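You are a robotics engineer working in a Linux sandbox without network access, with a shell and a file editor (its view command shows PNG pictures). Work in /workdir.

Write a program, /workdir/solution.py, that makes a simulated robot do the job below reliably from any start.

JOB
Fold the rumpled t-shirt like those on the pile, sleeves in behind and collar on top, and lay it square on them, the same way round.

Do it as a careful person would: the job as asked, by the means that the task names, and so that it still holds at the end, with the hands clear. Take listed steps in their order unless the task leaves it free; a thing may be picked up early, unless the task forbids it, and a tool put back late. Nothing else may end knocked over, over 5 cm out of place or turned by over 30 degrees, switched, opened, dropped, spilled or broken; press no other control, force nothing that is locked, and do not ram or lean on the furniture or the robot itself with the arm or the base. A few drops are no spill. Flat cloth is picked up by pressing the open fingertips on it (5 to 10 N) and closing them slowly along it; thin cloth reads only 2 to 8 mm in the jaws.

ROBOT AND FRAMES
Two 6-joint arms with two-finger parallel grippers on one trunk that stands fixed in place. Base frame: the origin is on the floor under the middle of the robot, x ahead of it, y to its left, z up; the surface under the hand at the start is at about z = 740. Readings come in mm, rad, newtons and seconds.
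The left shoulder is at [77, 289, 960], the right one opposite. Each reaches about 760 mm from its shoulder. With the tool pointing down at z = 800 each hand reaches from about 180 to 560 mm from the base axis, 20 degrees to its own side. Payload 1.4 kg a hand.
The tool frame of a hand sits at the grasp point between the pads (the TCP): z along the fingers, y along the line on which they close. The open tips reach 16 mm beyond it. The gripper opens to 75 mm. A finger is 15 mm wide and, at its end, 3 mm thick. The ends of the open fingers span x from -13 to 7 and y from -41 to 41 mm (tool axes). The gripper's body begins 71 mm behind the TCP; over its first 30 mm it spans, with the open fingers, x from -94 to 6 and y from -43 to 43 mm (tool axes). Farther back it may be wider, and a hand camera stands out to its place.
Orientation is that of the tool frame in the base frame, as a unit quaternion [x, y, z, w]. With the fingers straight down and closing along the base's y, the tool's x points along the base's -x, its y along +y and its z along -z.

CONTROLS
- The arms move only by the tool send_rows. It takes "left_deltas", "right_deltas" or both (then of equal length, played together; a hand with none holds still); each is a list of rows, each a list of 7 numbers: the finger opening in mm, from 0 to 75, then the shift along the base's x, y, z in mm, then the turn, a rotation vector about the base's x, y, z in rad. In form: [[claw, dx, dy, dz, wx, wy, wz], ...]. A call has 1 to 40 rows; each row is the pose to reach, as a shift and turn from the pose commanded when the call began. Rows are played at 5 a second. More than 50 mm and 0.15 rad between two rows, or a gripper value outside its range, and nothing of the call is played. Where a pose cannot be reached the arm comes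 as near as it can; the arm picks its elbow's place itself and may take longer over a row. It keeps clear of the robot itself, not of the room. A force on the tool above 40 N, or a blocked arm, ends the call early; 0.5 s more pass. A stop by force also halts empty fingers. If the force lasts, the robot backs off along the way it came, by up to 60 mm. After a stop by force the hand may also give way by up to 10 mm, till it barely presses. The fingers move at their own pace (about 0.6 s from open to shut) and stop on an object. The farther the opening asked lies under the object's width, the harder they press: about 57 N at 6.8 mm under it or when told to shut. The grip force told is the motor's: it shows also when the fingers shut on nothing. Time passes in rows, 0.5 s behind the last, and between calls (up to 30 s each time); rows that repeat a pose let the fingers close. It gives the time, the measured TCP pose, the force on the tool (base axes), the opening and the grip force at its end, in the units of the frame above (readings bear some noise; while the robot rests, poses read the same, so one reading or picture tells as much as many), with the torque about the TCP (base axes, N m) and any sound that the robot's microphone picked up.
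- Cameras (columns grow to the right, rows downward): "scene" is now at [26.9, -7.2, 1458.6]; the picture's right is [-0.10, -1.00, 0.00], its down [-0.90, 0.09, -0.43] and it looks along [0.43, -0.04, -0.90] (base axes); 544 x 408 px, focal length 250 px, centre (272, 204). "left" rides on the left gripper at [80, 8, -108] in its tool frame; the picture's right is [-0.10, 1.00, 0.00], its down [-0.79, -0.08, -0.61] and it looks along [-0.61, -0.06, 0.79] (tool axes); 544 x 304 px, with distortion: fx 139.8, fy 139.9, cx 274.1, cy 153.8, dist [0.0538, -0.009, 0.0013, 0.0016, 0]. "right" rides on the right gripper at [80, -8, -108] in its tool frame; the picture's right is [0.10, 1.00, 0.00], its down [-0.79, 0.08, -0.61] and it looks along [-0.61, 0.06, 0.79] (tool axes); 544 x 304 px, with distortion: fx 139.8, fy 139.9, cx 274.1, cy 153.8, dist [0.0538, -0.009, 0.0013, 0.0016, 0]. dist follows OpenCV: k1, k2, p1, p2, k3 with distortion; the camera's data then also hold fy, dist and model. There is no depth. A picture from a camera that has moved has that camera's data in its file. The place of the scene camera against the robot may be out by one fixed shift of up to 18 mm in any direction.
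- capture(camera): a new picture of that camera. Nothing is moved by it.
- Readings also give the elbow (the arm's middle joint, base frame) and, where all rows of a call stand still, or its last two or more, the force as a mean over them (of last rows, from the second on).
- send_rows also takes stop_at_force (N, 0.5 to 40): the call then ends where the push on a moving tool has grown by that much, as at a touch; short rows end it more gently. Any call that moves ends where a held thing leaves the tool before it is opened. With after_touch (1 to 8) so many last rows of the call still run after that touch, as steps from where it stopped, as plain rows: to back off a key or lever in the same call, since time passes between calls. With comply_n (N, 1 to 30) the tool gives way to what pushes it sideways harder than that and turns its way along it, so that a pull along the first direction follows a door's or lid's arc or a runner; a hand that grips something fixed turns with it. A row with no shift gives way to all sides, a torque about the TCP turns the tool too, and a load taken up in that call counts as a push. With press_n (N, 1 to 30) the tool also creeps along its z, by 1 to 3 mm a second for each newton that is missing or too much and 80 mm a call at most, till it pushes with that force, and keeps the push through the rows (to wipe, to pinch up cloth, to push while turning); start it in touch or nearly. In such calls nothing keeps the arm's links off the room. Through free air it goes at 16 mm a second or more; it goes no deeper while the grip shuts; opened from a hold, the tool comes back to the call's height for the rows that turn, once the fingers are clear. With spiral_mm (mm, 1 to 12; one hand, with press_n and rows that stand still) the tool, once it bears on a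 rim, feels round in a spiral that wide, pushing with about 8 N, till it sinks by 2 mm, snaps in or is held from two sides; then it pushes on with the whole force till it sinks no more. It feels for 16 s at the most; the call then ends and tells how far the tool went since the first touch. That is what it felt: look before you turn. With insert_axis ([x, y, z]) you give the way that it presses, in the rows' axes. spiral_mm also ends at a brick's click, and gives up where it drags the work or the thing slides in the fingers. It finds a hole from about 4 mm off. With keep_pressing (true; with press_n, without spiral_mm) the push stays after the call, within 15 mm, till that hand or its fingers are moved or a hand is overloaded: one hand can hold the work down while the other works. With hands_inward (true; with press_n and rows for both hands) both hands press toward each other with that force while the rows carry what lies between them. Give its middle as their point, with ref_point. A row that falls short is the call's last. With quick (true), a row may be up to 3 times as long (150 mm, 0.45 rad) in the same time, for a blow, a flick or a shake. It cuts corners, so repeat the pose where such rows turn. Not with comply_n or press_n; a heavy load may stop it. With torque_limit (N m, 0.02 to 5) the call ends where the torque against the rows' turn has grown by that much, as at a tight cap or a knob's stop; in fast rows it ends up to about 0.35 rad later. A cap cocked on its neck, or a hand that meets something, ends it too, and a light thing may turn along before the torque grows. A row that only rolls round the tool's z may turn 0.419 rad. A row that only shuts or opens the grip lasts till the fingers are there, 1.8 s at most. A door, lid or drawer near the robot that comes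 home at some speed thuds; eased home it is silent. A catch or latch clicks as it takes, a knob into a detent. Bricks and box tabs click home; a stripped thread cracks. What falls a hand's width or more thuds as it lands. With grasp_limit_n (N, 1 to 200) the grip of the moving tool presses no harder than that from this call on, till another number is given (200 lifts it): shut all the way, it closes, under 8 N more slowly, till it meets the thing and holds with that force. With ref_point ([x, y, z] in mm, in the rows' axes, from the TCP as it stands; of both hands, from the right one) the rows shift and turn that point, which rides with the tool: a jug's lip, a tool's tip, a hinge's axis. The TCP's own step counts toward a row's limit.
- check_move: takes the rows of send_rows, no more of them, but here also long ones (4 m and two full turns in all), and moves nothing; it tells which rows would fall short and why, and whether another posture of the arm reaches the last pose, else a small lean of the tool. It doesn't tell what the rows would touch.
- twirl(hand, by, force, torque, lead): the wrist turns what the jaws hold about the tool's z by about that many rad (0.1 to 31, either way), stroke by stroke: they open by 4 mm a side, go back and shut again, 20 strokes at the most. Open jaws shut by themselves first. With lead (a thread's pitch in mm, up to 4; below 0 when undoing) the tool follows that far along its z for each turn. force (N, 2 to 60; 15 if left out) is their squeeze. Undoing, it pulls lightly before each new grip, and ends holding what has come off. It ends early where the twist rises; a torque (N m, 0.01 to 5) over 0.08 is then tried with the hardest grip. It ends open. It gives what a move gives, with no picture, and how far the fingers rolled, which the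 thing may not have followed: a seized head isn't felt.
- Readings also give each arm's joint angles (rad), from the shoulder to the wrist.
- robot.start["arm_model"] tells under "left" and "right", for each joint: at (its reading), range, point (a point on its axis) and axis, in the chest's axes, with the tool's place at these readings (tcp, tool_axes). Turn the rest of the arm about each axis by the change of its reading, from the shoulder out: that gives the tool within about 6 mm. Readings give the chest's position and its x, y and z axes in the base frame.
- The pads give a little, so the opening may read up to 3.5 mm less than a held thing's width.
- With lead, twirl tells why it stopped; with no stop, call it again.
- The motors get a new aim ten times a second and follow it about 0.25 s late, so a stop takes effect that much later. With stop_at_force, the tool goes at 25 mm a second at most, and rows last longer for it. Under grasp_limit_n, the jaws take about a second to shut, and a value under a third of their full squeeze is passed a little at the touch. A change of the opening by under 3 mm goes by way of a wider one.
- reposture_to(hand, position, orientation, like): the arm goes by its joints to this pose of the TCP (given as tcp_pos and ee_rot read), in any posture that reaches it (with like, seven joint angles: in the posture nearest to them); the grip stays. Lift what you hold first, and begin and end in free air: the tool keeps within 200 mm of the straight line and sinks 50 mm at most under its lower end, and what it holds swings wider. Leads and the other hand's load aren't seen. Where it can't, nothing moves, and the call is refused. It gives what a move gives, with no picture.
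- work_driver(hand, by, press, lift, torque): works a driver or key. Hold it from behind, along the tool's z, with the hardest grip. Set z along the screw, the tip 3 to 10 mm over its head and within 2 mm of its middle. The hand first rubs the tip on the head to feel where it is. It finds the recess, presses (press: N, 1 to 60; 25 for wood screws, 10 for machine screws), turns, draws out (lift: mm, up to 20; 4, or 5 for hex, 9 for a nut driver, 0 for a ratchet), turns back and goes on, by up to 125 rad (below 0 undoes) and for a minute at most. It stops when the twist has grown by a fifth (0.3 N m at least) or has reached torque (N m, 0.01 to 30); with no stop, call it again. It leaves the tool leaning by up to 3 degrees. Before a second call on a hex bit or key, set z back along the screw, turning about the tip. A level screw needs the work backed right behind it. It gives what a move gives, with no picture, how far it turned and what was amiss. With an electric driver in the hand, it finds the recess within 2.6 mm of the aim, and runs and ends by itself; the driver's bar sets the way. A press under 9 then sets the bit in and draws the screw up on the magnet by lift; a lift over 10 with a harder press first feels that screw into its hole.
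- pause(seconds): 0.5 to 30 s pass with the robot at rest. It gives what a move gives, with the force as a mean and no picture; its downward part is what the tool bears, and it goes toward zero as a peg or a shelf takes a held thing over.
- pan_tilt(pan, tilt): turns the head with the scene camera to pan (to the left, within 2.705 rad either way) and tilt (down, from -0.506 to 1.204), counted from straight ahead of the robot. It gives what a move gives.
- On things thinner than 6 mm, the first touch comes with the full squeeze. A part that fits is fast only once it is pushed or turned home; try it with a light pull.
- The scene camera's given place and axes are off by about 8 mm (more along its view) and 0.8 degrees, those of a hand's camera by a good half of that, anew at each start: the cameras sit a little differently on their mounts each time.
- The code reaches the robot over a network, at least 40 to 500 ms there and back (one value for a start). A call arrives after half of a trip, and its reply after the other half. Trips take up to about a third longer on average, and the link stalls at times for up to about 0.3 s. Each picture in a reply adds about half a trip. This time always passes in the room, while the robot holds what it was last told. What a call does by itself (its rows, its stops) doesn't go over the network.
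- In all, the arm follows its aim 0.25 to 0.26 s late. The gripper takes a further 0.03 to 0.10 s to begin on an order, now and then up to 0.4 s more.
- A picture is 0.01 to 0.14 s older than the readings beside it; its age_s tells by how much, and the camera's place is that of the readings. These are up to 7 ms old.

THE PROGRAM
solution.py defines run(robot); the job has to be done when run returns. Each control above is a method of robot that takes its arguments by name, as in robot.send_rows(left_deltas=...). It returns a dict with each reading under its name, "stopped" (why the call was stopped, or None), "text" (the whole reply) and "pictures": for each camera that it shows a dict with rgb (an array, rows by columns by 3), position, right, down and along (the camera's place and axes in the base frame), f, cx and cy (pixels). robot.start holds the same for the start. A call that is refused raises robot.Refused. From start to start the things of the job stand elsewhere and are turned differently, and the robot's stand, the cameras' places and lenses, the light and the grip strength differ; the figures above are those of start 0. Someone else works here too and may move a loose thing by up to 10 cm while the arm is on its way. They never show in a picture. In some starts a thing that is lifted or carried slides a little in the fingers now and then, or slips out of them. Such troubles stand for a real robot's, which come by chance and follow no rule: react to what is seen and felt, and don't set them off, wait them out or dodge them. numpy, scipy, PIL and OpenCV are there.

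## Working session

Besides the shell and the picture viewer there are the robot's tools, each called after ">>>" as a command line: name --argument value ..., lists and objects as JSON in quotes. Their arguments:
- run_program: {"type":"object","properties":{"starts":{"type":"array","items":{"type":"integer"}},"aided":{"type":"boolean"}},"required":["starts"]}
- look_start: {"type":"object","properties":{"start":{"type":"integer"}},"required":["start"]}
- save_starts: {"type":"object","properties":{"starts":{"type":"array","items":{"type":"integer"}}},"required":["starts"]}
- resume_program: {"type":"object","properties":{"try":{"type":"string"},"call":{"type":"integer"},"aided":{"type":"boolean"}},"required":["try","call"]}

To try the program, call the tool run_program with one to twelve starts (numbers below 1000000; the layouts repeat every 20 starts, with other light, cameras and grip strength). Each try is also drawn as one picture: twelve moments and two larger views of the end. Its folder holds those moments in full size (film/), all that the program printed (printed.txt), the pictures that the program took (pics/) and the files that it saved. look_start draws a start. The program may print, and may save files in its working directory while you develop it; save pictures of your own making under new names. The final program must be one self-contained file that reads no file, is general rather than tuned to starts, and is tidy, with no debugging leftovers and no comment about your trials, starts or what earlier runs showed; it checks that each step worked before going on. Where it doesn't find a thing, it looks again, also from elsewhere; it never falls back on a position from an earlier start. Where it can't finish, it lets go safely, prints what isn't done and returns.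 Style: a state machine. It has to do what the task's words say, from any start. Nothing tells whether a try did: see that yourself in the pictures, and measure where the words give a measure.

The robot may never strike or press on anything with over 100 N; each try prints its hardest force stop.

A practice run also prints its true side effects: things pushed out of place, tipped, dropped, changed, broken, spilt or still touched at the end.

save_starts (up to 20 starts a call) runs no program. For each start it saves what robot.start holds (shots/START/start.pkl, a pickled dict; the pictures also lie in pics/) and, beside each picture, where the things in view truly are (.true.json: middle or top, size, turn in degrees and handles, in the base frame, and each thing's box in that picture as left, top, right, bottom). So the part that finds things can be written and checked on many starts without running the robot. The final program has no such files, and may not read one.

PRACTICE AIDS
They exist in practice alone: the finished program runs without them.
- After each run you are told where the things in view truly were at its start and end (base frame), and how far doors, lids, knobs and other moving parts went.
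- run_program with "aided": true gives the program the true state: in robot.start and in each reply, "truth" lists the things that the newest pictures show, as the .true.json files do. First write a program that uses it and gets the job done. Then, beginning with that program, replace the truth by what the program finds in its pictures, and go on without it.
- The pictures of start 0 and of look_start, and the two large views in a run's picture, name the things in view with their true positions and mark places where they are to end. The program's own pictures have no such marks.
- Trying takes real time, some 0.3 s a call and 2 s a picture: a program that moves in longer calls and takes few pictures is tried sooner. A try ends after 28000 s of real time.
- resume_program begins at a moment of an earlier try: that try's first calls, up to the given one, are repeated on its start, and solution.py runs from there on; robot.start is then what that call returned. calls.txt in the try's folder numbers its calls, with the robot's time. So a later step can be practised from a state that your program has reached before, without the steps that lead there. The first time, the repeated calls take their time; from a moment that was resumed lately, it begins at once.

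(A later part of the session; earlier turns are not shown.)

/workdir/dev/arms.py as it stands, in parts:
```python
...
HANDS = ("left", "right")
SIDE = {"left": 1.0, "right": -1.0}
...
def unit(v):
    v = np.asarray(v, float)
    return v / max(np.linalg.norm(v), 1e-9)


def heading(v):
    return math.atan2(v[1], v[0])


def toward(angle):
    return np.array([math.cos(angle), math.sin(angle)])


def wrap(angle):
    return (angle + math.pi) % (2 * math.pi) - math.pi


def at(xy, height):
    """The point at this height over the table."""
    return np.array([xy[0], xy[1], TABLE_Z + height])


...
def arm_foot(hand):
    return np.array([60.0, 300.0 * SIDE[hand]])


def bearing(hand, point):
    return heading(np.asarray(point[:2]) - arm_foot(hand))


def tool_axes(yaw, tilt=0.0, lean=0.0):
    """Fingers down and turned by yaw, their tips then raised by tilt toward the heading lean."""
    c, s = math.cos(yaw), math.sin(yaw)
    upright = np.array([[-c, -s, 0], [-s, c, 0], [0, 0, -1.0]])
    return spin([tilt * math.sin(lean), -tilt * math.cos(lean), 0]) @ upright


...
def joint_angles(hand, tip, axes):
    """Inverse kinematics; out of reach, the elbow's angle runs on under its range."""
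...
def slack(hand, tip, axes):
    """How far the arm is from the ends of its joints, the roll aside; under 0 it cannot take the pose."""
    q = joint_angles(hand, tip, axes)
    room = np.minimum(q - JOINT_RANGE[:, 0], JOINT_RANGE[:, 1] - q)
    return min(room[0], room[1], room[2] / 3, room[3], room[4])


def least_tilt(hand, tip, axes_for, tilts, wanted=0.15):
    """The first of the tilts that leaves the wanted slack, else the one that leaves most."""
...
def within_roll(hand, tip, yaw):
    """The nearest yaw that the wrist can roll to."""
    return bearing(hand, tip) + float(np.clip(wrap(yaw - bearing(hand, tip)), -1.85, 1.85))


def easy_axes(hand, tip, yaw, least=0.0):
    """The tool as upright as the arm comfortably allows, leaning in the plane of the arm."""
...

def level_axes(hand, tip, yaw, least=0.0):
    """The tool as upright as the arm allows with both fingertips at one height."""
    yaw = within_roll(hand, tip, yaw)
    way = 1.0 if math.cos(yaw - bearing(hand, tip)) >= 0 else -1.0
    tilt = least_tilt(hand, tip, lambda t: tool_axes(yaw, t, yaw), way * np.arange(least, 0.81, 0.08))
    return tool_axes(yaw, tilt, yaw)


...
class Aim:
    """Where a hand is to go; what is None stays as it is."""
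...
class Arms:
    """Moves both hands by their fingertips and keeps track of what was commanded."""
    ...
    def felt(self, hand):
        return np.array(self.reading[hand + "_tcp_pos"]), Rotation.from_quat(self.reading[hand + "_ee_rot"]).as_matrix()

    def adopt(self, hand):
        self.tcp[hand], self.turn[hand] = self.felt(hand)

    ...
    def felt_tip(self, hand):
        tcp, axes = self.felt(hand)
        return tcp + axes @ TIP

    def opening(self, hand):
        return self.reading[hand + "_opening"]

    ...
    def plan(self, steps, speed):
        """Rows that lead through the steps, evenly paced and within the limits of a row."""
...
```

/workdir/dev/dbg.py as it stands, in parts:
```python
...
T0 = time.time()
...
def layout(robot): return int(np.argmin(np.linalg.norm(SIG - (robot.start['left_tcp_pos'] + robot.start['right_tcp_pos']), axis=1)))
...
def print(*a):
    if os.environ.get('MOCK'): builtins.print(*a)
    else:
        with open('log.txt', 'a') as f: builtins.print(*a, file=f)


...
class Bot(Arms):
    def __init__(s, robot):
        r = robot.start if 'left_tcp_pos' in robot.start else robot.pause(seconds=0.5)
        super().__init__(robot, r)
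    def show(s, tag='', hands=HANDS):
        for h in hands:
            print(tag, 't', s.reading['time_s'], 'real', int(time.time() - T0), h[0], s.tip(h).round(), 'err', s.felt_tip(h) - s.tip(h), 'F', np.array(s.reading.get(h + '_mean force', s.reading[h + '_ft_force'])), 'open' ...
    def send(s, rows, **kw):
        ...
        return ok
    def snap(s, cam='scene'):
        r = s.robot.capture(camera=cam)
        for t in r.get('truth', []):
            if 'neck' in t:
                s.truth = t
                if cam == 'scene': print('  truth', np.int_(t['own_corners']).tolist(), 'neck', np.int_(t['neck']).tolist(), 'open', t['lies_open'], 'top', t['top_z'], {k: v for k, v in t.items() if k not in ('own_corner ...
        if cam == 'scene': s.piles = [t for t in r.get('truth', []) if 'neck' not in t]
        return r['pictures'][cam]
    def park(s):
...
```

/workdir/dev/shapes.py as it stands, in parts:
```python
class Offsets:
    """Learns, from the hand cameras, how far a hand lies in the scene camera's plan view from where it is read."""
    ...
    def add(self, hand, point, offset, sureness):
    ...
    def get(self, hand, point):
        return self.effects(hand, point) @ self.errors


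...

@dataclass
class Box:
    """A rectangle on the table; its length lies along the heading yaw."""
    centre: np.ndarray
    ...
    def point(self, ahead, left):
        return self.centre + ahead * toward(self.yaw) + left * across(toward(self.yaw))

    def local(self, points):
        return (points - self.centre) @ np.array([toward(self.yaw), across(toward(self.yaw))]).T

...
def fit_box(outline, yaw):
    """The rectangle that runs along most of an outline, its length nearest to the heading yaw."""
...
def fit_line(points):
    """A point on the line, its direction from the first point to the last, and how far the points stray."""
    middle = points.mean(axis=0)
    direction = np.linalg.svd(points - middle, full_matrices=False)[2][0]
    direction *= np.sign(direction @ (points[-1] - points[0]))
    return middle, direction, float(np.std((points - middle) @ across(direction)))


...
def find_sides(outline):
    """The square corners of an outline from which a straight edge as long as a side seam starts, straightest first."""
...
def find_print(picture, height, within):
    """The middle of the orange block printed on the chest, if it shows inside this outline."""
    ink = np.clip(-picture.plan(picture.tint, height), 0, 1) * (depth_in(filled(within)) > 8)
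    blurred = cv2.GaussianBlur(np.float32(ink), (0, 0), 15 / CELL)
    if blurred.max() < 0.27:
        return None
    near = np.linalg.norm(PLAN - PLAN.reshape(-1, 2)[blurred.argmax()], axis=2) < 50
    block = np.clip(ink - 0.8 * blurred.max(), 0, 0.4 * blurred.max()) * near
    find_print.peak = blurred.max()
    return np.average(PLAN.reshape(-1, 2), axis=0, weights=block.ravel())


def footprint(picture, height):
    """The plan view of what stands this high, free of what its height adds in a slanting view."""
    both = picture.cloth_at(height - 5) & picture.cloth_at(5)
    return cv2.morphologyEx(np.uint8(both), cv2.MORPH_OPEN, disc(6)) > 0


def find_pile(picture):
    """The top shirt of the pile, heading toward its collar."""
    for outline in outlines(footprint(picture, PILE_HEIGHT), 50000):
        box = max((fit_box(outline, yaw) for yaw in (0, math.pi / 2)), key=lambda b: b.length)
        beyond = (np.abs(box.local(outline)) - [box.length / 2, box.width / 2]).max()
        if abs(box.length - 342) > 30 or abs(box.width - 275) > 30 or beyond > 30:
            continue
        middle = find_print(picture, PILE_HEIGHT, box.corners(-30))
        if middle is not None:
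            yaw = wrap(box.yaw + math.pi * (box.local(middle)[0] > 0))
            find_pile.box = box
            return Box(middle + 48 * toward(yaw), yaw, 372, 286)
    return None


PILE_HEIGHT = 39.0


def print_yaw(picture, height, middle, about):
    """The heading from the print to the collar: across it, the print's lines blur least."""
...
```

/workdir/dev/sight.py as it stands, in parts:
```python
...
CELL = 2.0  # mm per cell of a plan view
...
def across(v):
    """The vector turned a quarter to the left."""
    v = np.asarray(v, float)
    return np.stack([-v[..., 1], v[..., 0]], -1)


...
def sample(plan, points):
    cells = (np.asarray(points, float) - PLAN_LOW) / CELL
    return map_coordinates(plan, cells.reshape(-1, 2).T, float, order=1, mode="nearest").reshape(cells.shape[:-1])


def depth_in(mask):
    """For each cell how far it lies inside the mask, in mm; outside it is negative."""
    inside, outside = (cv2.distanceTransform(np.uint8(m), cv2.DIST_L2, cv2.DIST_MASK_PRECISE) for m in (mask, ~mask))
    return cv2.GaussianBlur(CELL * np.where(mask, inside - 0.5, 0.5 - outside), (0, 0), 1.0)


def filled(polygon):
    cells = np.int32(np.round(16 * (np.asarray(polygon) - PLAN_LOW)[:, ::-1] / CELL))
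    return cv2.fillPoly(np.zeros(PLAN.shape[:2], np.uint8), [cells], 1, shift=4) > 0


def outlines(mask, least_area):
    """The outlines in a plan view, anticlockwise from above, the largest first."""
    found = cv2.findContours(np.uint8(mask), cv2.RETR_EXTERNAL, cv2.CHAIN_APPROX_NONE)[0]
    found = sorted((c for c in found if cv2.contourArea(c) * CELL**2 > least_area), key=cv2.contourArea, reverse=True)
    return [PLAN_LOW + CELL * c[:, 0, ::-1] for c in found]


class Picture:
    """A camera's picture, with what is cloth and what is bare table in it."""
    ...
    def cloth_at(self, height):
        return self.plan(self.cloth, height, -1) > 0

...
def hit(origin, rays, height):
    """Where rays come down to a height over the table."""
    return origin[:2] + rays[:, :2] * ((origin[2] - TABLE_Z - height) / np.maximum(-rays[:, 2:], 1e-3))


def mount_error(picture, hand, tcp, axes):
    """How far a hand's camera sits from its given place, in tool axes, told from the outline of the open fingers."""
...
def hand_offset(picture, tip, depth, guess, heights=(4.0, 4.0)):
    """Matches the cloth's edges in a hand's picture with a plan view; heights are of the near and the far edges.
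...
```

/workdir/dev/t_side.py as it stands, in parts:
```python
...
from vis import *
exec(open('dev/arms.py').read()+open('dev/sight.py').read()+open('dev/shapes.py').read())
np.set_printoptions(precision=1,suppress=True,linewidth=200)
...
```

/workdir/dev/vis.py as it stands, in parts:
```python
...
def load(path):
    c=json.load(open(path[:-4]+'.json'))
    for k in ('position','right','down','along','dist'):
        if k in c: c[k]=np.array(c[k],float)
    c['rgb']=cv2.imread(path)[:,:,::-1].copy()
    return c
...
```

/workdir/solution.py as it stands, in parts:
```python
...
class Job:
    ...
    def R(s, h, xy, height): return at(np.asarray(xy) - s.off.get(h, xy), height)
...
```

```bash
cd /workdir && python3 - <<'E'
s=open('dev/shapes.py').read()
s=s.replace("    find_print.peak = blurred.max()\n","").replace("            find_pile.box = box\n","").replace("PILE_HEIGHT = 39.0\n\n\n","")
s=s.replace('''shapes

@dataclass''','''shapes

SHIRT_WIDTH, SHIRT_LENGTH = 478.0, 678.0
PILE_WIDTH, PILE_LENGTH, PILE_HEIGHT = 286.0, 372.0, 39.0
PRINT_BACK = 48.0  # how far the print of a folded shirt lies behind its middle


@dataclass''',1)
s=s.replace('''def find_pile(picture):
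    """The top shirt of the pile, heading toward its collar."""
    for outline in outlines(footprint(picture, PILE_HEIGHT), 50000):''','''def find_pile(picture, shirt=None):
    """The top shirt of the pile, heading toward its collar; the loose shirt's outline helps where the two touch."""
    found = outlines(footprint(picture, PILE_HEIGHT), 50000)
    if shirt is not None:
        found += outlines(footprint(picture, PILE_HEIGHT) & (depth_in(filled(shirt)) < -10), 50000)
    for outline in found:''').replace("Box(middle + 48 * toward(yaw), yaw, 372, 286)","Box(middle + PRINT_BACK * toward(yaw), yaw, PILE_LENGTH, PILE_WIDTH)")
s+='''

def find_shirt(picture, pile):
    """The outline of the cloth that lies beside the pile."""
    corners = pile.corners(20)
    shadows = hit(picture.place, np.array([at(c, PILE_HEIGHT) for c in corners]) - picture.place, 4)
    hidden = filled(cv2.convexHull(np.float32([*corners, *shadows]))[:, 0])
    found = outlines(picture.cloth_at(4) & ~hidden, 15000)
    return found[0] if found else None


def way_out(depth, start, direction):
    """How far it is from a point in a shape to its edge."""
    return float(np.argmax(sample(depth, start + np.arange(600)[:, None] * direction) < 0))


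def rear_edge(depth, inside, yaw, half_width):
    """The straight edge behind a point in a shape, as a frame that heads into the shape, and how far it strays."""
    starts = [Box(inside, yaw, 0, 0).point(0, left) for left in np.linspace(-half_width, half_width, 17)]
    middle, along, stray = fit_line(np.array([p - way_out(depth, p, -toward(yaw)) * toward(yaw) for p in starts]))
    return Box(middle, heading(-across(along)), 0, 0), stray


def hem_spots(shirt):
    """Where to pinch the two corners of the hem: the foot of the straightest seam and the corner a hem's length on."""
    sides = find_sides(shirt)
    for side in sides[:1]:
        hem = side.beyond[::-1]
        for other in sides:
            if abs(np.argmin(np.linalg.norm(hem - other.corner, axis=1)) - SHIRT_WIDTH) < 60:
                spots = [s.beyond[0] + 32 * unit(s.beyond[40] + s.beyond[-40] - 2 * s.beyond[0]) for s in (side, other)]
                return dict(zip(HANDS, sorted(spots, key=lambda p: -p[1])))
    return None


def waist_spots(shirt):
    """Where to pinch the two seams of a shirt spread with its hem toward the robot, to fold it to the pile's length."""
    depth = depth_in(filled(shirt))
    near = shirt[shirt[:, 0] < shirt[:, 0].min() + 250]
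    hem, stray = rear_edge(depth, (near.min(axis=0) + near.max(axis=0)) / 2, 0.0, 175)
    waist, left = hem.point(V.get('waist', 300), 0), across(toward(hem.yaw))
    seams = {hand: way_out(depth, waist, SIDE[hand] * left) for hand in HANDS}
    print('waist', hem.centre, round(hem.yaw, 2), round(stray, 1), seams)  # DEV
    if stray > 15 or abs(hem.yaw) > 0.3 or min(seams.values()) < 160 or not 380 < sum(seams.values()) < 580:
        return None
    return {hand: waist + SIDE[hand] * (min(seams[hand], SHIRT_WIDTH / 2) - 22) * left for hand in HANDS}


def find_halved(picture, shirt, yaw):
    """A shirt folded once, print up: a frame in the middle of its fold, as long as the shirt's upper half."""
    depth, middle = depth_in(filled(shirt)), find_print(picture, 8, shirt)
    if middle is None:
        return None
    fold, stray = rear_edge(depth, middle - 40 * toward(yaw), yaw, 130)
    ahead, left = fold.local(middle)
    fold.centre = fold.point(0, left)
    outline = fold.local(shirt)
    tips = [outline[np.abs(outline[:, 1] - side * 75) < 30, 0].max(initial=0) for side in (1, -1)]
    fold.length = float(np.mean(tips))
    print('halved', fold.centre, round(fold.yaw, 2), 'stray', round(stray, 1), 'print', int(ahead), 'tips', np.array(tips), 'seams', [way_out(depth, fold.point(50, 0), s * across(toward(fold.yaw))) for s in (1, -1)], 'sh', way_out(depth, fold.point(30, -139), toward(fold.yaw)) + 30)  # DEV
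    return fold if stray < 10 and abs(wrap(fold.yaw - yaw)) < 0.3 else None


@dataclass
class Packet:
    """How the folded shirt lies on the pile, in the pile's frame."""
    shift: np.ndarray  # of its print from that of the shirt below
    far: np.ndarray  # how far its left edge lies beyond the pile's, near the fold and near the shoulder
    beyond: float  # how far anything lies beyond the pile's edges
    creases: float


def find_packet(picture, pile):
    top = PILE_HEIGHT + 16
    middle = find_print(picture, top, Box(pile.point(-PRINT_BACK, 0), pile.yaw, 220, 220).corners())
    if middle is None:
        return None
    seen = [o for o in outlines(footprint(picture, top + 3), 30000) if sample(filled(o), pile.centre) > 0]
    if not seen:
        return None
    depth, left = depth_in(filled(seen[0])), across(toward(pile.yaw))
    far = [np.mean([way_out(depth, pile.point(ahead + step, 0), left) for step in (-25, 0, 25)]) for ahead in (-120, 90)]
    beyond = (np.abs(pile.local(seen[0])) - [pile.length / 2, pile.width / 2]).max()
    shade = cv2.GaussianBlur(picture.plan(np.log(picture.light), top), (0, 0), 3 / CELL)
    slope = np.hypot(*np.gradient(shade)) / CELL
    plain = filled(Box(pile.point(-25, 15), pile.yaw, 270, 200).corners()) & (depth > 15)
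    plain &= ~filled(Box(middle + 12 * toward(pile.yaw), pile.yaw, 135, 150).corners())
    plain &= depth_in(picture.plan(picture.tint, top) > -0.3) > 10
    creases = float(np.sqrt(np.mean(slope[plain] ** 2)) * 1000) if plain.any() else math.inf
    return Packet(pile.local(middle) + [PRINT_BACK, 0], np.array(far) - pile.width / 2, float(beyond), creases)


# ---------------------------------------------------------------- sliding the pile

PILE_GYRATION = 20500.0  # mm²: a push that passes the middle at a distance d bends its way by d / this per mm
FACES = {"fold": 0.0, "right": math.pi / 2, "left": -math.pi / 2}  # the heading of a push on each face


@dataclass
class Stroke:
    """A push square on one face of the pile, so far to the left of the face's middle, that moves it by way."""
    face: str
    aside: float
    way: float

    def pile_after(self, pile, share=1.0):
        turn = -self.aside * self.way * share / PILE_GYRATION
        chord = self.way * share * np.sinc(turn / 2 / math.pi)
        return replace(pile, centre=pile.centre + chord * toward(pile.yaw + FACES[self.face] + turn / 2),
                       yaw=pile.yaw + turn)

    def finger(self, pile, share, gap):
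        """Where the finger is, gap off the face, and the heading of its push."""
        pile = self.pile_after(pile, share)
        push = replace(pile, yaw=pile.yaw + FACES[self.face])
        return push.point(-(pile.length if self.face == "fold" else pile.width) / 2 - gap, self.aside), push.yaw

    def lack_of_room(self, pile):
        """By how much the finger would come too near to the robot, and too far from it."""
        path = np.array([self.finger(pile, share, gap)[0] for share, gap in ((0, 45), (0.35, 0), (0.7, 0), (1, 0))])
        return np.maximum([255 - path[:, 0].min(), np.linalg.norm(path - arm_foot("right"), axis=1).max() - 520], 0)


def plan_stroke(pile, goal):
    """The first of the one or two strokes that bring the pile nearest to the goal."""
    def misses(p, faces):
        moved, lacks = pile, []
        for stroke in (Stroke(face, *p[2 * i:2 * i + 2]) for i, face in enumerate(faces)):
            lacks += [*3 * stroke.lack_of_room(moved), 0.03 * stroke.aside]
            moved = stroke.pile_after(moved)
        return np.array([*(moved.centre - goal.centre), 150 * wrap(moved.yaw - goal.yaw), *lacks])

    plans = []
    for faces in [(a,) for a in FACES] + [(a, b) for a, b in product(FACES, FACES) if a != b]:
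        high = np.ravel([[80 if face == "fold" else 115, 330] for face in faces])
        low = np.ravel([[-aside, 15] for aside in high[::2]])
        fit = least_squares(misses, [0, 80] * len(faces), bounds=(low, high), args=(faces,), max_nfev=30)
        plans.append((np.linalg.norm(fit.fun) + 14 * len(faces), Stroke(faces[0], *fit.x[:2])))
    return min(plans, key=lambda plan: plan[0])[1]
'''
open('dev/shapes.py','w').write(s)
s=open('dev/arms.py').read()
s=s.replace('''def level_axes(''','''def leaning_axes(hand, tip, yaw, lean, least=0.0):
    """The tool leaning as nearly toward the heading lean as the arm allows."""
    for share in np.linspace(1, 0.2, 5):
        way = bearing(hand, tip) + share * wrap(lean - bearing(hand, tip))
        axes = tool_axes(yaw, least_tilt(hand, tip, lambda t: tool_axes(yaw, t, way), np.arange(least, 1.7, 0.08)), way)
        if slack(hand, tip, axes) > 0.1 and abs(joint_angles(hand, tip, axes)[5]) < 1.9:
            return axes
    return easy_axes(hand, tip, yaw)


def level_axes(''')
open('dev/arms.py','w').write(s)
E
cat > dev/job.py <<'E'


# ---------------------------------------------------------------- skills

class Trouble(Exception):
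    """A step did not come out as it should."""


@dataclass
class Pinch:
    spot: np.ndarray
    yaw: float
    opening: float = 60.0
    tilt: float = 0.0


class Skills:
    """Looking, pinching, carrying and pushing; places are given in the scene camera's plan view."""

    def __init__(self, robot):
        self.robot = robot
        self.arms = Arms(robot, robot.pan_tilt(pan=0.0, tilt=1.0))
        self.arms = Bot(robot, self.arms.reading)  # DEV
        self.offsets = Offsets()
        self.mounts = {hand: np.zeros(3) for hand in HANDS}
        self.view = self.pile = self.shirt = None

    def move(self, *steps, **options):
        if not self.arms.move(*steps, **options):
            raise Trouble(self.arms.reading["stopped"] or "an arm fell short")

    def aim_at(self, hand, place, height):
        return at(place - self.offsets.get(hand, place), height)

    def place_of(self, hand):
        return self.arms.tip(hand)[:2] + self.offsets.get(hand, self.arms.tip(hand))

    def span(self):
        return float(np.linalg.norm(self.place_of("left") - self.place_of("right")))

    def shifted(self, hand, by, grip=None):
        return Aim(self.arms.tip(hand) + by, grip=grip, axes=self.arms.turn[hand])

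    def holds(self, hand):
        return self.arms.grip[hand] == 0 and self.arms.opening(hand) > 1.3

    def carry(self, *steps, **options):
        self.move(*steps, **options)
        if not all(map(self.holds, HANDS)):
            raise Trouble("the shirt slipped from a hand")

    def picture(self, camera="scene"):
        reply = self.robot.capture(camera=camera)
        self.arms.told(camera, reply)  # DEV
        picture = Picture(reply["pictures"][camera])
        if camera in HANDS:
            picture.place += self.arms.felt(camera)[1] @ self.mounts[camera]
        return picture

    def park(self):
        self.arms.move({h: Aim([230, 560 * SIDE[h], 1010.0], 0.3 * SIDE[h], 75) for h in HANDS}, speed=235)

    def look(self):
        """Finds the pile and the loose shirt with the arms out of the way, turning the head if need be."""
        self.park()
        for pan, tilt in ((0.0, 1.0), (-0.3, 0.95), (0.2, 1.1)):
            if pan:
                self.robot.pan_tilt(pan=pan, tilt=tilt)
            self.view = self.picture()
            if pan:
                self.robot.pan_tilt(pan=0.0, tilt=1.0)
            pile = find_pile(self.view, self.shirt)
            shirt = find_shirt(self.view, pile) if pile else None
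            if shirt is not None:
                self.pile, self.shirt = pile, shirt
                print('LOOK', pile.centre, round(pile.yaw, 2), 't', self.arms.reading['time_s'])  # DEV
                return
        raise Trouble("the pile and the shirt are not both in sight")

    def things_moved(self):
        """Whether there is cloth now where the last look showed none."""
        before = depth_in(self.view.cloth_at(4))
        fresh = self.picture().cloth_at(4) & (before < -14) & (before > -110)
        print('  moved', fresh.sum() * CELL**2)  # DEV
        return fresh.sum() * CELL**2 > V.get('moved', 1e9)

    def sight_hand(self, hand, picture, tip, learn):
        """The hand's offset as its picture of the shirt tells it."""
        guess = self.offsets.get(hand, tip)
        offset, sureness, match = hand_offset(picture, tip, depth_in(filled(self.shirt)), guess)
        print('  reg', hand[0], guess, offset, round(match, 2))  # DEV
        if match < 0.75:
            return guess
        if learn:
            self.offsets.add(hand, tip, offset, sureness)
        return offset

    def pinch(self, pinches, press, learn=False, lift=35.0):
        """Pinches the shirt with both hands; False if something moved before they got there."""
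        arms = self.arms
        places = {h: self.aim_at(h, p.spot, 0)[:2] for h, p in pinches.items()}

        def over(height, hands, wider=None, **step):
            return {**step, **{h: Aim(at(places[h], height),
                                      axes=level_axes(h, at(places[h], 10), pinches[h].yaw, pinches[h].tilt),
                                      grip=None if wider is None else min(75.0, pinches[h].opening + wider)) for h in hands}}

        self.move(over(130, HANDS, 0), over(55, HANDS), speed=235)
        if self.things_moved():
            self.move(over(130, HANDS))
            return False
        for hand in HANDS:
            tip = arms.felt_tip(hand)
            offset = self.sight_hand(hand, self.picture(hand), tip, learn)
            places[hand] = pinches[hand].spot - offset - (tip - arms.tip(hand))[:2]
        empty = HANDS
        for attempt in range(2):
            self.move(over(40, empty, 12 * attempt), over(2, empty), speed=110)
            arms.show('press', empty)  # DEV
            self.shut_on_cloth(empty, press + 4 * attempt)
            arms.show('closed', empty)  # DEV
            self.move(over(lift, empty), speed=90)
            arms.show('up', empty)  # DEV
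            empty = [hand for hand in HANDS if not self.holds(hand)]
            if not empty:
                return True
        raise Trouble("the fingers caught no cloth")

    def shut_on_cloth(self, hands, press):
        shut = {hand: Aim(grip=0) for hand in hands}
        if not self.arms.move({"rows": 3, **{hand: Aim() for hand in hands}}, {"rows": 8, **shut}, press_n=press):
            self.move(shut)
        for hand in hands:
            self.arms.adopt(hand)

    def let_go(self, sweep=(0, 0)):
        """Opens the fingers just off the cloth and draws them out of it."""
        self.arms.move({h: Aim(grip=V.get('rel', 24)) for h in HANDS},
                       {"speed": 120, **{h: self.shifted(h, [*sweep, 12]) for h in HANDS}},
                       {h: self.shifted(h, [*sweep, 65], 60) for h in HANDS})

    def push_pile(self, stroke, opening=0.0):
        """Slides the pile with the right hand's fingers, just clear of the table."""
        def step(share, gap, height, speed=110.0):
            place, push = stroke.finger(self.pile, share, gap)
            tip = self.aim_at("right", place, height)
            return {"speed": speed, "right": Aim(tip, within_roll("right", tip, push + math.pi), opening)}

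        print('STROKE', stroke.face, int(stroke.aside), int(stroke.way), '->', stroke.pile_after(self.pile).centre, round(stroke.pile_after(self.pile).yaw, 2))  # DEV
        self.move(step(0, 50, 140, 235), step(0, 50, 50, 200), step(0, 45, 9))
        self.arms.show('push0', ['right'])  # DEV
        self.arms.move(*[step(share, 5, 9 + V.get('rise', 4) * share) for share in np.linspace(0, 1, 7)])
        self.arms.show('push1', ['right'])  # DEV
        back = -30 * toward(stroke.finger(self.pile, 1, 0)[1])
        back[0] = max(back[0], 245 - self.arms.tip("right")[0])
        self.arms.move({"right": self.shifted("right", [*back, 8])})
        self.move({"right": self.shifted("right", [10, 0, 130])})
        self.pile = stroke.pile_after(self.pile)

    def drag_pile(self, by):
        """Slides the bare pile with the right hand's fingertips on its middle."""
        def step(place, height):
            return {"right": Aim(self.aim_at("right", place, PILE_HEIGHT + height), bearing("right", self.pile.centre), 75)}

        print('DRAG', by)  # DEV
        self.move(step(self.pile.centre, 90), step(self.pile.centre, 30), {"speed": 100, **step(self.pile.centre, -3)})
        self.arms.move({"rows": 3, "right": Aim()}, step(self.pile.centre + by + 12 * unit(by), -3), speed=80, press_n=9)
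        self.arms.show('drag', ['right'])  # DEV
        self.arms.adopt("right")
        self.move({"right": self.shifted("right", [0, 0, 90])})


# ---------------------------------------------------------------- the job

HALVED_YAW = -1.27  # the shirt folded once lies with its collar to the right, where both hands reach its near side
WORK_PLACE = Box(np.array([515.0, -345.0]), -1.05, PILE_LENGTH, PILE_WIDTH)  # both hands reach over the pile here
FOLD_LINE = 139.0  # from the shirt's middle to where its sides are folded in


class Job(Skills):
    """Each state is a method that does one step, checks it and gives the next state."""

    def __init__(self, robot):
        super().__init__(robot)
        self.home = None

    def survey(self):
        self.look()
        for hand in HANDS:
            self.mounts[hand] = mount_error(Picture(self.robot.capture(camera=hand)["pictures"][hand]), hand, *self.arms.felt(hand))
        print('mounts', self.mounts)  # DEV
        return self.spread

    def spread(self):
        """Lifts the shirt by the corners of its hem and draws it out flat toward the robot."""
        spots = hem_spots(self.shirt)
        if spots is None:
            raise Trouble("the hem's corners do not show")
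        if not self.pinch({h: Pinch(p, bearing(h, p)) for h, p in spots.items()}, 7, learn=True):
            return self.survey
        middle = max(0.0, self.pile.corners()[:, 1].max() + 330)

        def both(x, height, span=420.0, **step):
            return {**step, **{h: Aim(at([x, middle + SIDE[h] * span / 2], height), 0.0) for h in HANDS}}

        self.carry(both(560, 250, 400), both(500, 500), both(500, 720))
        self.carry(both(600, 650), both(760, 470), both(670, 430), both(330, 70), both(285, 22, speed=120), speed=210)
        self.let_go()
        sights = {h: (self.picture(h), self.arms.felt_tip(h)) for h in HANDS}
        self.arms.move({h: self.shifted(h, [10, 0, 70]) for h in HANDS})
        self.look()
        for hand, sight in sights.items():
            self.sight_hand(hand, *sight, learn=True)
        return self.halve

    def halve(self):
        """Lifts the shirt by both seams and lays it down folded once, the hem's half underneath."""
        spots = waist_spots(self.shirt)
        if spots is None:
            raise Trouble("the shirt does not lie spread")
        if not self.pinch({"left": Pinch(spots["left"], 0.0), "right": Pinch(spots["right"], 0.3)}, 7):
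            return self.survey
        middle, span = (self.arms.tip("left") + self.arms.tip("right"))[:2] / 2, self.span() - 4
        end = Box(np.array([255.0, 215.0]) + across(toward(HALVED_YAW)) * span / 2, HALVED_YAW, 0, 0)

        def both(centre, yaw, height, tilt=0.0, **step):
            left, right = (at(centre + SIDE[h] * span / 2 * across(toward(yaw)), height) for h in HANDS)
            roll = max(yaw + 0.3, bearing("right", right) - 1.6)
            return {**step, "left": Aim(left, yaw),
                    "right": Aim(right, axes=tool_axes(roll, tilt, 1.75)) if tilt else Aim(right, roll)}

        self.carry(both(middle, 0.0, 330, speed=200), both(end.point(385, 0), end.yaw, 410, speed=180), {"rows": 1})
        self.arms.show('hang')  # DEV
        self.carry(both(end.point(378, 0), end.yaw, V.get('td', 375)), both(end.point(170, 0), end.yaw, 205, 0.4),
                   both(end.point(15, 0), end.yaw, 45, 0.6), both(end.centre, end.yaw, 22, 0.6, speed=100), speed=190)
        self.let_go()
        self.arms.move({"left": self.shifted("left", [10, 0, 65]), "right": self.shifted("right", [20, -110, 20])})
        self.move({"right": Aim([300, -100, 950], -0.3)})
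        self.look()
        return self.fetch_pile

    def fetch_pile(self):
        """Slides and turns the pile to where both hands reach over it."""
        self.home = self.home or self.pile
        for _ in range(6):
            turn, miss = wrap(WORK_PLACE.yaw - self.pile.yaw), WORK_PLACE.centre - self.pile.centre
            if turn < -0.2:
                radius = np.clip(miss[1] / (math.sin(self.pile.yaw) - math.sin(WORK_PLACE.yaw)), 175, 330)
                stroke = Stroke("right", PILE_GYRATION / radius, -turn * radius)
                first = [stroke.lack_of_room(self.pile)[0],
                         min(0, WORK_PLACE.centre[1] + 5 - stroke.pile_after(self.pile).centre[1])]
                if np.linalg.norm(first) > 10:
                    self.drag_pile(first + 15 * unit(first))
                else:
                    self.push_pile(stroke)
            elif np.abs(miss).max() > 27:
                self.drag_pile(miss)
            else:
                return self.take_up
            self.look()
        raise Trouble("the pile does not come within reach")

    def take_up(self):
        """Pinches both layers on the line where the near side folds in, at the fold and at the shoulder."""
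        halved = find_halved(self.view, self.shirt, HALVED_YAW)
        if halved is None:
            raise Trouble("the shirt does not lie folded once")
        pinches = {"left": Pinch(halved.point(22, -FOLD_LINE), halved.yaw, V.get('opl', 60), V.get('tl', 0.55)),
                   "right": Pinch(halved.point(V.get('sh', 285), -FOLD_LINE), halved.yaw, 75, 0.08)}
        if not self.pinch(pinches, V.get('press', 11), lift=70):
            return self.survey
        self.picture(); self.picture('left'); self.picture('right')  # DEV
        return self.lay_on_pile

    def lay_on_pile(self):
        """Trails the far side out over the pile and comes back over it, so that both sides end up behind."""
        span, away = self.span() + V.get('tight', 6), across(toward(HALVED_YAW))
        self.carry(*[{h: Aim(at(self.arms.tip(h)[:2] + out * away, height)) for h in HANDS} for out, height in ((60, 250), (100, 480))])
        shift, beyond = np.array([-160.0, 0.0]), np.zeros(2)

        def both(out, height, skew=0.0, least=0.0, **step):
            for hand, ahead in zip(HANDS, (0, span)):
                place = self.pile.point(shift[0] + ahead, out - FOLD_LINE + SIDE[hand] * skew)
                tip = self.aim_at(hand, place, PILE_HEIGHT + height)
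                step[hand] = Aim(tip, self.pile.yaw)
                if V.get('lean') and hand == 'right': step[hand] = Aim(tip, axes=leaning_axes(hand, tip, self.pile.yaw, self.pile.yaw + 1.4, V['lean']))  # DEV
            return step

        self.carry(both(60, 510), {"rows": 2}, speed=170)
        for attempt in range(3):
            self.arms.show('hang')  # DEV
            high, skew = 232 + np.clip(2.2 * beyond.mean() - shift[1], -70, 70), np.clip(beyond[0] - beyond[1], -30, 30)
            self.carry(both(110, 440), both(260, 100 + high, skew / 2), both(365, high, skew), speed=200)
            self.picture()  # DEV
            self.carry(both(232, 232), both(15 + shift[1], 42, speed=170), both(shift[1], 26, speed=100), speed=200)
            self.arms.show('laid')  # DEV
            packet = find_packet(self.picture(), self.pile)
            print('PACKET', packet)  # DEV
            if attempt == 2:
                break
            if packet:
                shift -= 0.7 * np.clip(packet.shift, -45, 45)
                beyond -= 0.7 * np.clip(packet.far, -35, 35)
            self.carry(both(60, 200), both(100, 400), both(60, 510), {"rows": 2})
        self.picture('left'); self.picture('right')  # DEV
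        self.let_go(-V.get('sweep', 12) * across(toward(self.pile.yaw)))
        self.picture('left'); self.picture('right')  # DEV
        self.arms.move({h: self.shifted(h, [10, 10, 70]) for h in HANDS}, {"left": Aim([330, 0, 980], -0.5)})
        return self.inspect

    def inspect(self):
        self.park()
        packet = find_packet(self.picture(), self.pile)
        print('FINAL', packet)  # DEV
        return self.return_pile

    def return_pile(self):
        """Slides the pile back to where it stood."""
        for _ in range(5):
            if np.linalg.norm(self.pile.centre - self.home.centre) < 25 and abs(wrap(self.pile.yaw - self.home.yaw)) < 0.2:
                return None
            self.push_pile(plan_stroke(self.pile, self.home), V.get('pop', 0))
            self.park()
            found = outlines(footprint(self.picture(), PILE_HEIGHT + 19), 50000)
            box = fit_box(min(found, key=lambda o: np.linalg.norm(o.mean(axis=0) - self.pile.centre)), self.pile.yaw)
            self.pile = replace(self.pile, centre=box.point(14, 4), yaw=box.yaw)
            print('STACK', self.pile.centre, round(box.yaw, 2), int(box.length), int(box.width), 'home', self.home.centre, round(self.home.yaw, 2))  # DEV
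        return None


def run(robot):
    variant(robot)  # DEV
    job = Job(robot)
    state = job.survey
    while state:
        try:
            state = state()
        except Trouble as trouble:
            print("FAIL", state.__name__, trouble)
            job.picture()  # DEV
            return
E
python3 - <<'E'
s=open('/workdir/dev/dbg.py').read()
i=s.index('    def __init__(s, robot):');j=s.index('    def show')
s=s[:i]+s[j:]
s=s[:s.index('    def snap')]+'''    def told(s, cam, r):
        if cam != 'scene': return
        for t in r.get('truth', []):
            if 'neck' in t: print('  truth', np.int_(t['own_corners']).tolist(), 'neck', np.int_(t['neck']).tolist(), 'top', t['top_z'])
        P = sorted([t for t in r.get('truth', []) if 'neck' not in t], key=lambda t: -t['centre'][2])
        if P: print('  PILE', [(np.int_(t['centre']).tolist(), t['yaw'] + 90) for t in P])
V = {}
'''
s=s.replace("print(tag, 't', s.reading['time_s'], 'real', int(time.time() - T0), h[0], s.tip(h).round(), 'err', s.felt_tip(h) - s.tip(h), 'F', np.array(s.reading.get(h + '_mean force', s.reading[h + '_ft_force'])), 'open'","print(tag, h[0], np.int_(s.tip(h)), 'err', np.int_(s.felt_tip(h) - s.tip(h)), 'F', np.int_(s.reading[h + '_ft_force']), 'open'")
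open('/workdir/dev/dbg.py','w').write(s)
E
cat > dev/e.py <<'E'
def variant(robot):
    v = layout(robot) % 12
    V.update(lean=[0, 0.6][v % 2], opl=[50, 72][v // 2 % 2], press=[8, 13][v // 6], sweep=[5, 15, 28][v % 3], pop=[0, 75][v // 3 % 2], tight=[4, 12][(v + 1) // 2 % 2])
    print('VAR', V)
E
cat > dev/mock.py <<'E'
# replays the scene pictures of an earlier run by state, to check reach, jumps and gaps
import pickle,json,sys,importlib.util,glob,numpy as np
sys.path.insert(0,'/workdir/dev')
from vis import load
from scipy.spatial.transform import Rotation as R
class Robot:
    class Refused(Exception): pass
    def __init__(s,k):
        s.start=pickle.load(open(f'/workdir/shots/{k}/start.pkl','rb'));s.t=0;s.now=dict(s.start);s.S=sorted(glob.glob(f'/workdir/runs/017_start{k}/pics/*scene.png'));s.n={}
    def send_rows(s,**k):
        for h in('left','right'):
            if h+'_deltas' in k:
                a=np.array([[0]*7]+k[h+'_deltas']);d=np.linalg.norm(np.diff(a[:,1:4],axis=0),axis=1).max();n=len(a)-1
                if d>50: print('TOO FAST',d)
                s.now[h+'_tcp_pos']=list(s.now[h+'_tcp_pos']+a[-1,1:4]);s.now[h+'_ee_rot']=list((R.from_rotvec(a[-1,4:])*R.from_quat(s.now[h+'_ee_rot'])).as_quat());s.now[h+'_opening']=max(3,a[-1,0])
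        s.t+=n*0.2+0.5
        return {**s.now,'time_s':round(s.t,1)}
    def capture(s,camera):
        if camera!='scene': return s.now
        f=sys._getframe()
        while f.f_back.f_code.co_name!='run': f=f.f_back
        st=f.f_code.co_name;i=s.n[st]=s.n.get(st,-1)+1
        L=dict(survey=[1],spread=[1,4],halve=[4,6],fetch_pile=[7,8],take_up=[8],lay_on_pile=[-2],inspect=[-2],return_pile=[-1,1]).get(st,[-2])
        if st=='fetch_pile' and i>0: m.WORK_PLACE.centre=f.f_locals['self'].pile.centre
        return {**s.now,'pictures':{'scene':load(s.S[L[min(i,len(L)-1)]])}}
    def __getattr__(s,n): return lambda **k:s.now
for k in sys.argv[1:]:
    sp=importlib.util.spec_from_file_location('s','/workdir/solution.py');m=importlib.util.module_from_spec(sp);sys.modules['s']=m;sp.loader.exec_module(m)
    r=Robot(int(k));m.run(r);print('TIME',r.t)
E
cat > dev/mk.sh <<'E'
cd /workdir; cat dev/arms.py dev/sight.py dev/shapes.py dev/dbg.py dev/e.py dev/job.py > solution.py; MOCK=1 python3 dev/mock.py "$@" > /tmp/mock.txt 2>&1; grep -E "unreach|JUMP|FAST|TIME|Error|line|FAIL|GAP|CAMLOW" /tmp/mock.txt | awk '!s[$0]++' | head -40; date
E
sh dev/mk.sh 16 17; grep -E "^(LOOK|waist|halved|STROKE|DRAG|PACKET|STACK)" /tmp/mock.txt | uniq | cut -c1-150 | head -30
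```

```text
  CAMLOW left 747 [673.4  84.4 742. ]
  CAMLOW right 783 [ 649.5 -257.   742. ]
  CAMLOW left 763 [673.4  84.4 775. ]
  CAMLOW left 772 [333.8 220.2 742. ]
  CAMLOW left 766 [ 329.9 -350.6  805. ]
  CAMLOW left 779 [ 332.6 -332.5  805. ]
TIME 136.49999999999994
  CAMLOW left 734 [697.   63.9 742. ]
  CAMLOW left 751 [697.   63.9 775. ]
  unreachable left [ 755.9  -32.7 1150. ] -0.05 [ 27.7  75.8  14.3 -21.8  90.  -45.1]
  CAMLOW left 772 [326.1 237.1 742. ]
  File "/workdir/dev/mock.py", line 29, in <module>
    r=Robot(int(k));m.run(r);print('TIME',r.t)
  File "/workdir/solution.py", line 1091, in run
  File "/workdir/solution.py", line 1079, in return_pile
ValueError: min() iterable argument is empty
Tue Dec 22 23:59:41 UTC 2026
LOOK [ 463.7 -549.8] -0.09 t 2.5
LOOK [ 463.7 -549.8] -0.09 t 26.6
waist [253.9  -5. ] 0.01 3.4 {'left': 207.0, 'right': 240.0}
LOOK [ 463.6 -549.8] -0.09 t 51.4
STROKE right 78 252 -> [ 594.5 -345. ] -1.05
LOOK [ 526.  -417.1] -1.08 t 64.5
DRAG [-11.   72.1]
LOOK [ 523.4 -409.3] -1.07 t 73.3
halved [451.8 306.9] -1.24 stray 1.2 print 165 tips [337.6 388.9] seams [197.0, 257.0] sh 364.0
PACKET Packet(shift=array([ 21. , -15.9]), far=array([13., -3.]), beyond=21.066656394295592, creases=13.67243480682373)
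STROKE fold -79 70 -> [ 565.4 -465.5] -0.79
STACK [ 453.8 -563.2] -0.09 341 310 home [ 463.6 -549.8] -0.09
LOOK [ 428.7 -518.4] -0.02 t 2.5
LOOK [ 428.7 -518.5] -0.02 t 26.8
waist [256.2 -13. ] 0.07 2.9 {'left': 214.0, 'right': 244.0}
LOOK [ 428.7 -518.4] -0.02 t 51.8
STROKE right 100 210 -> [ 531.4 -345. ] -1.05
LOOK [ 496.5 -404.1] -1.09 t 64.7
DRAG [18.5 59.1]
LOOK [ 493.5 -386.7] -1.08 t 73.1
halved [440.7 293.7] -1.29 stray 1.4 print 137 tips [336.5 357. ] seams [217.0, 239.0] sh 328.0
PACKET Packet(shift=array([-5.8, -0.6]), far=array([ 3. , 14.3]), beyond=17.9250875773684, creases=5.218593120574951)
STROKE fold -79 51 -> [ 522.2 -429.6] -0.88
```

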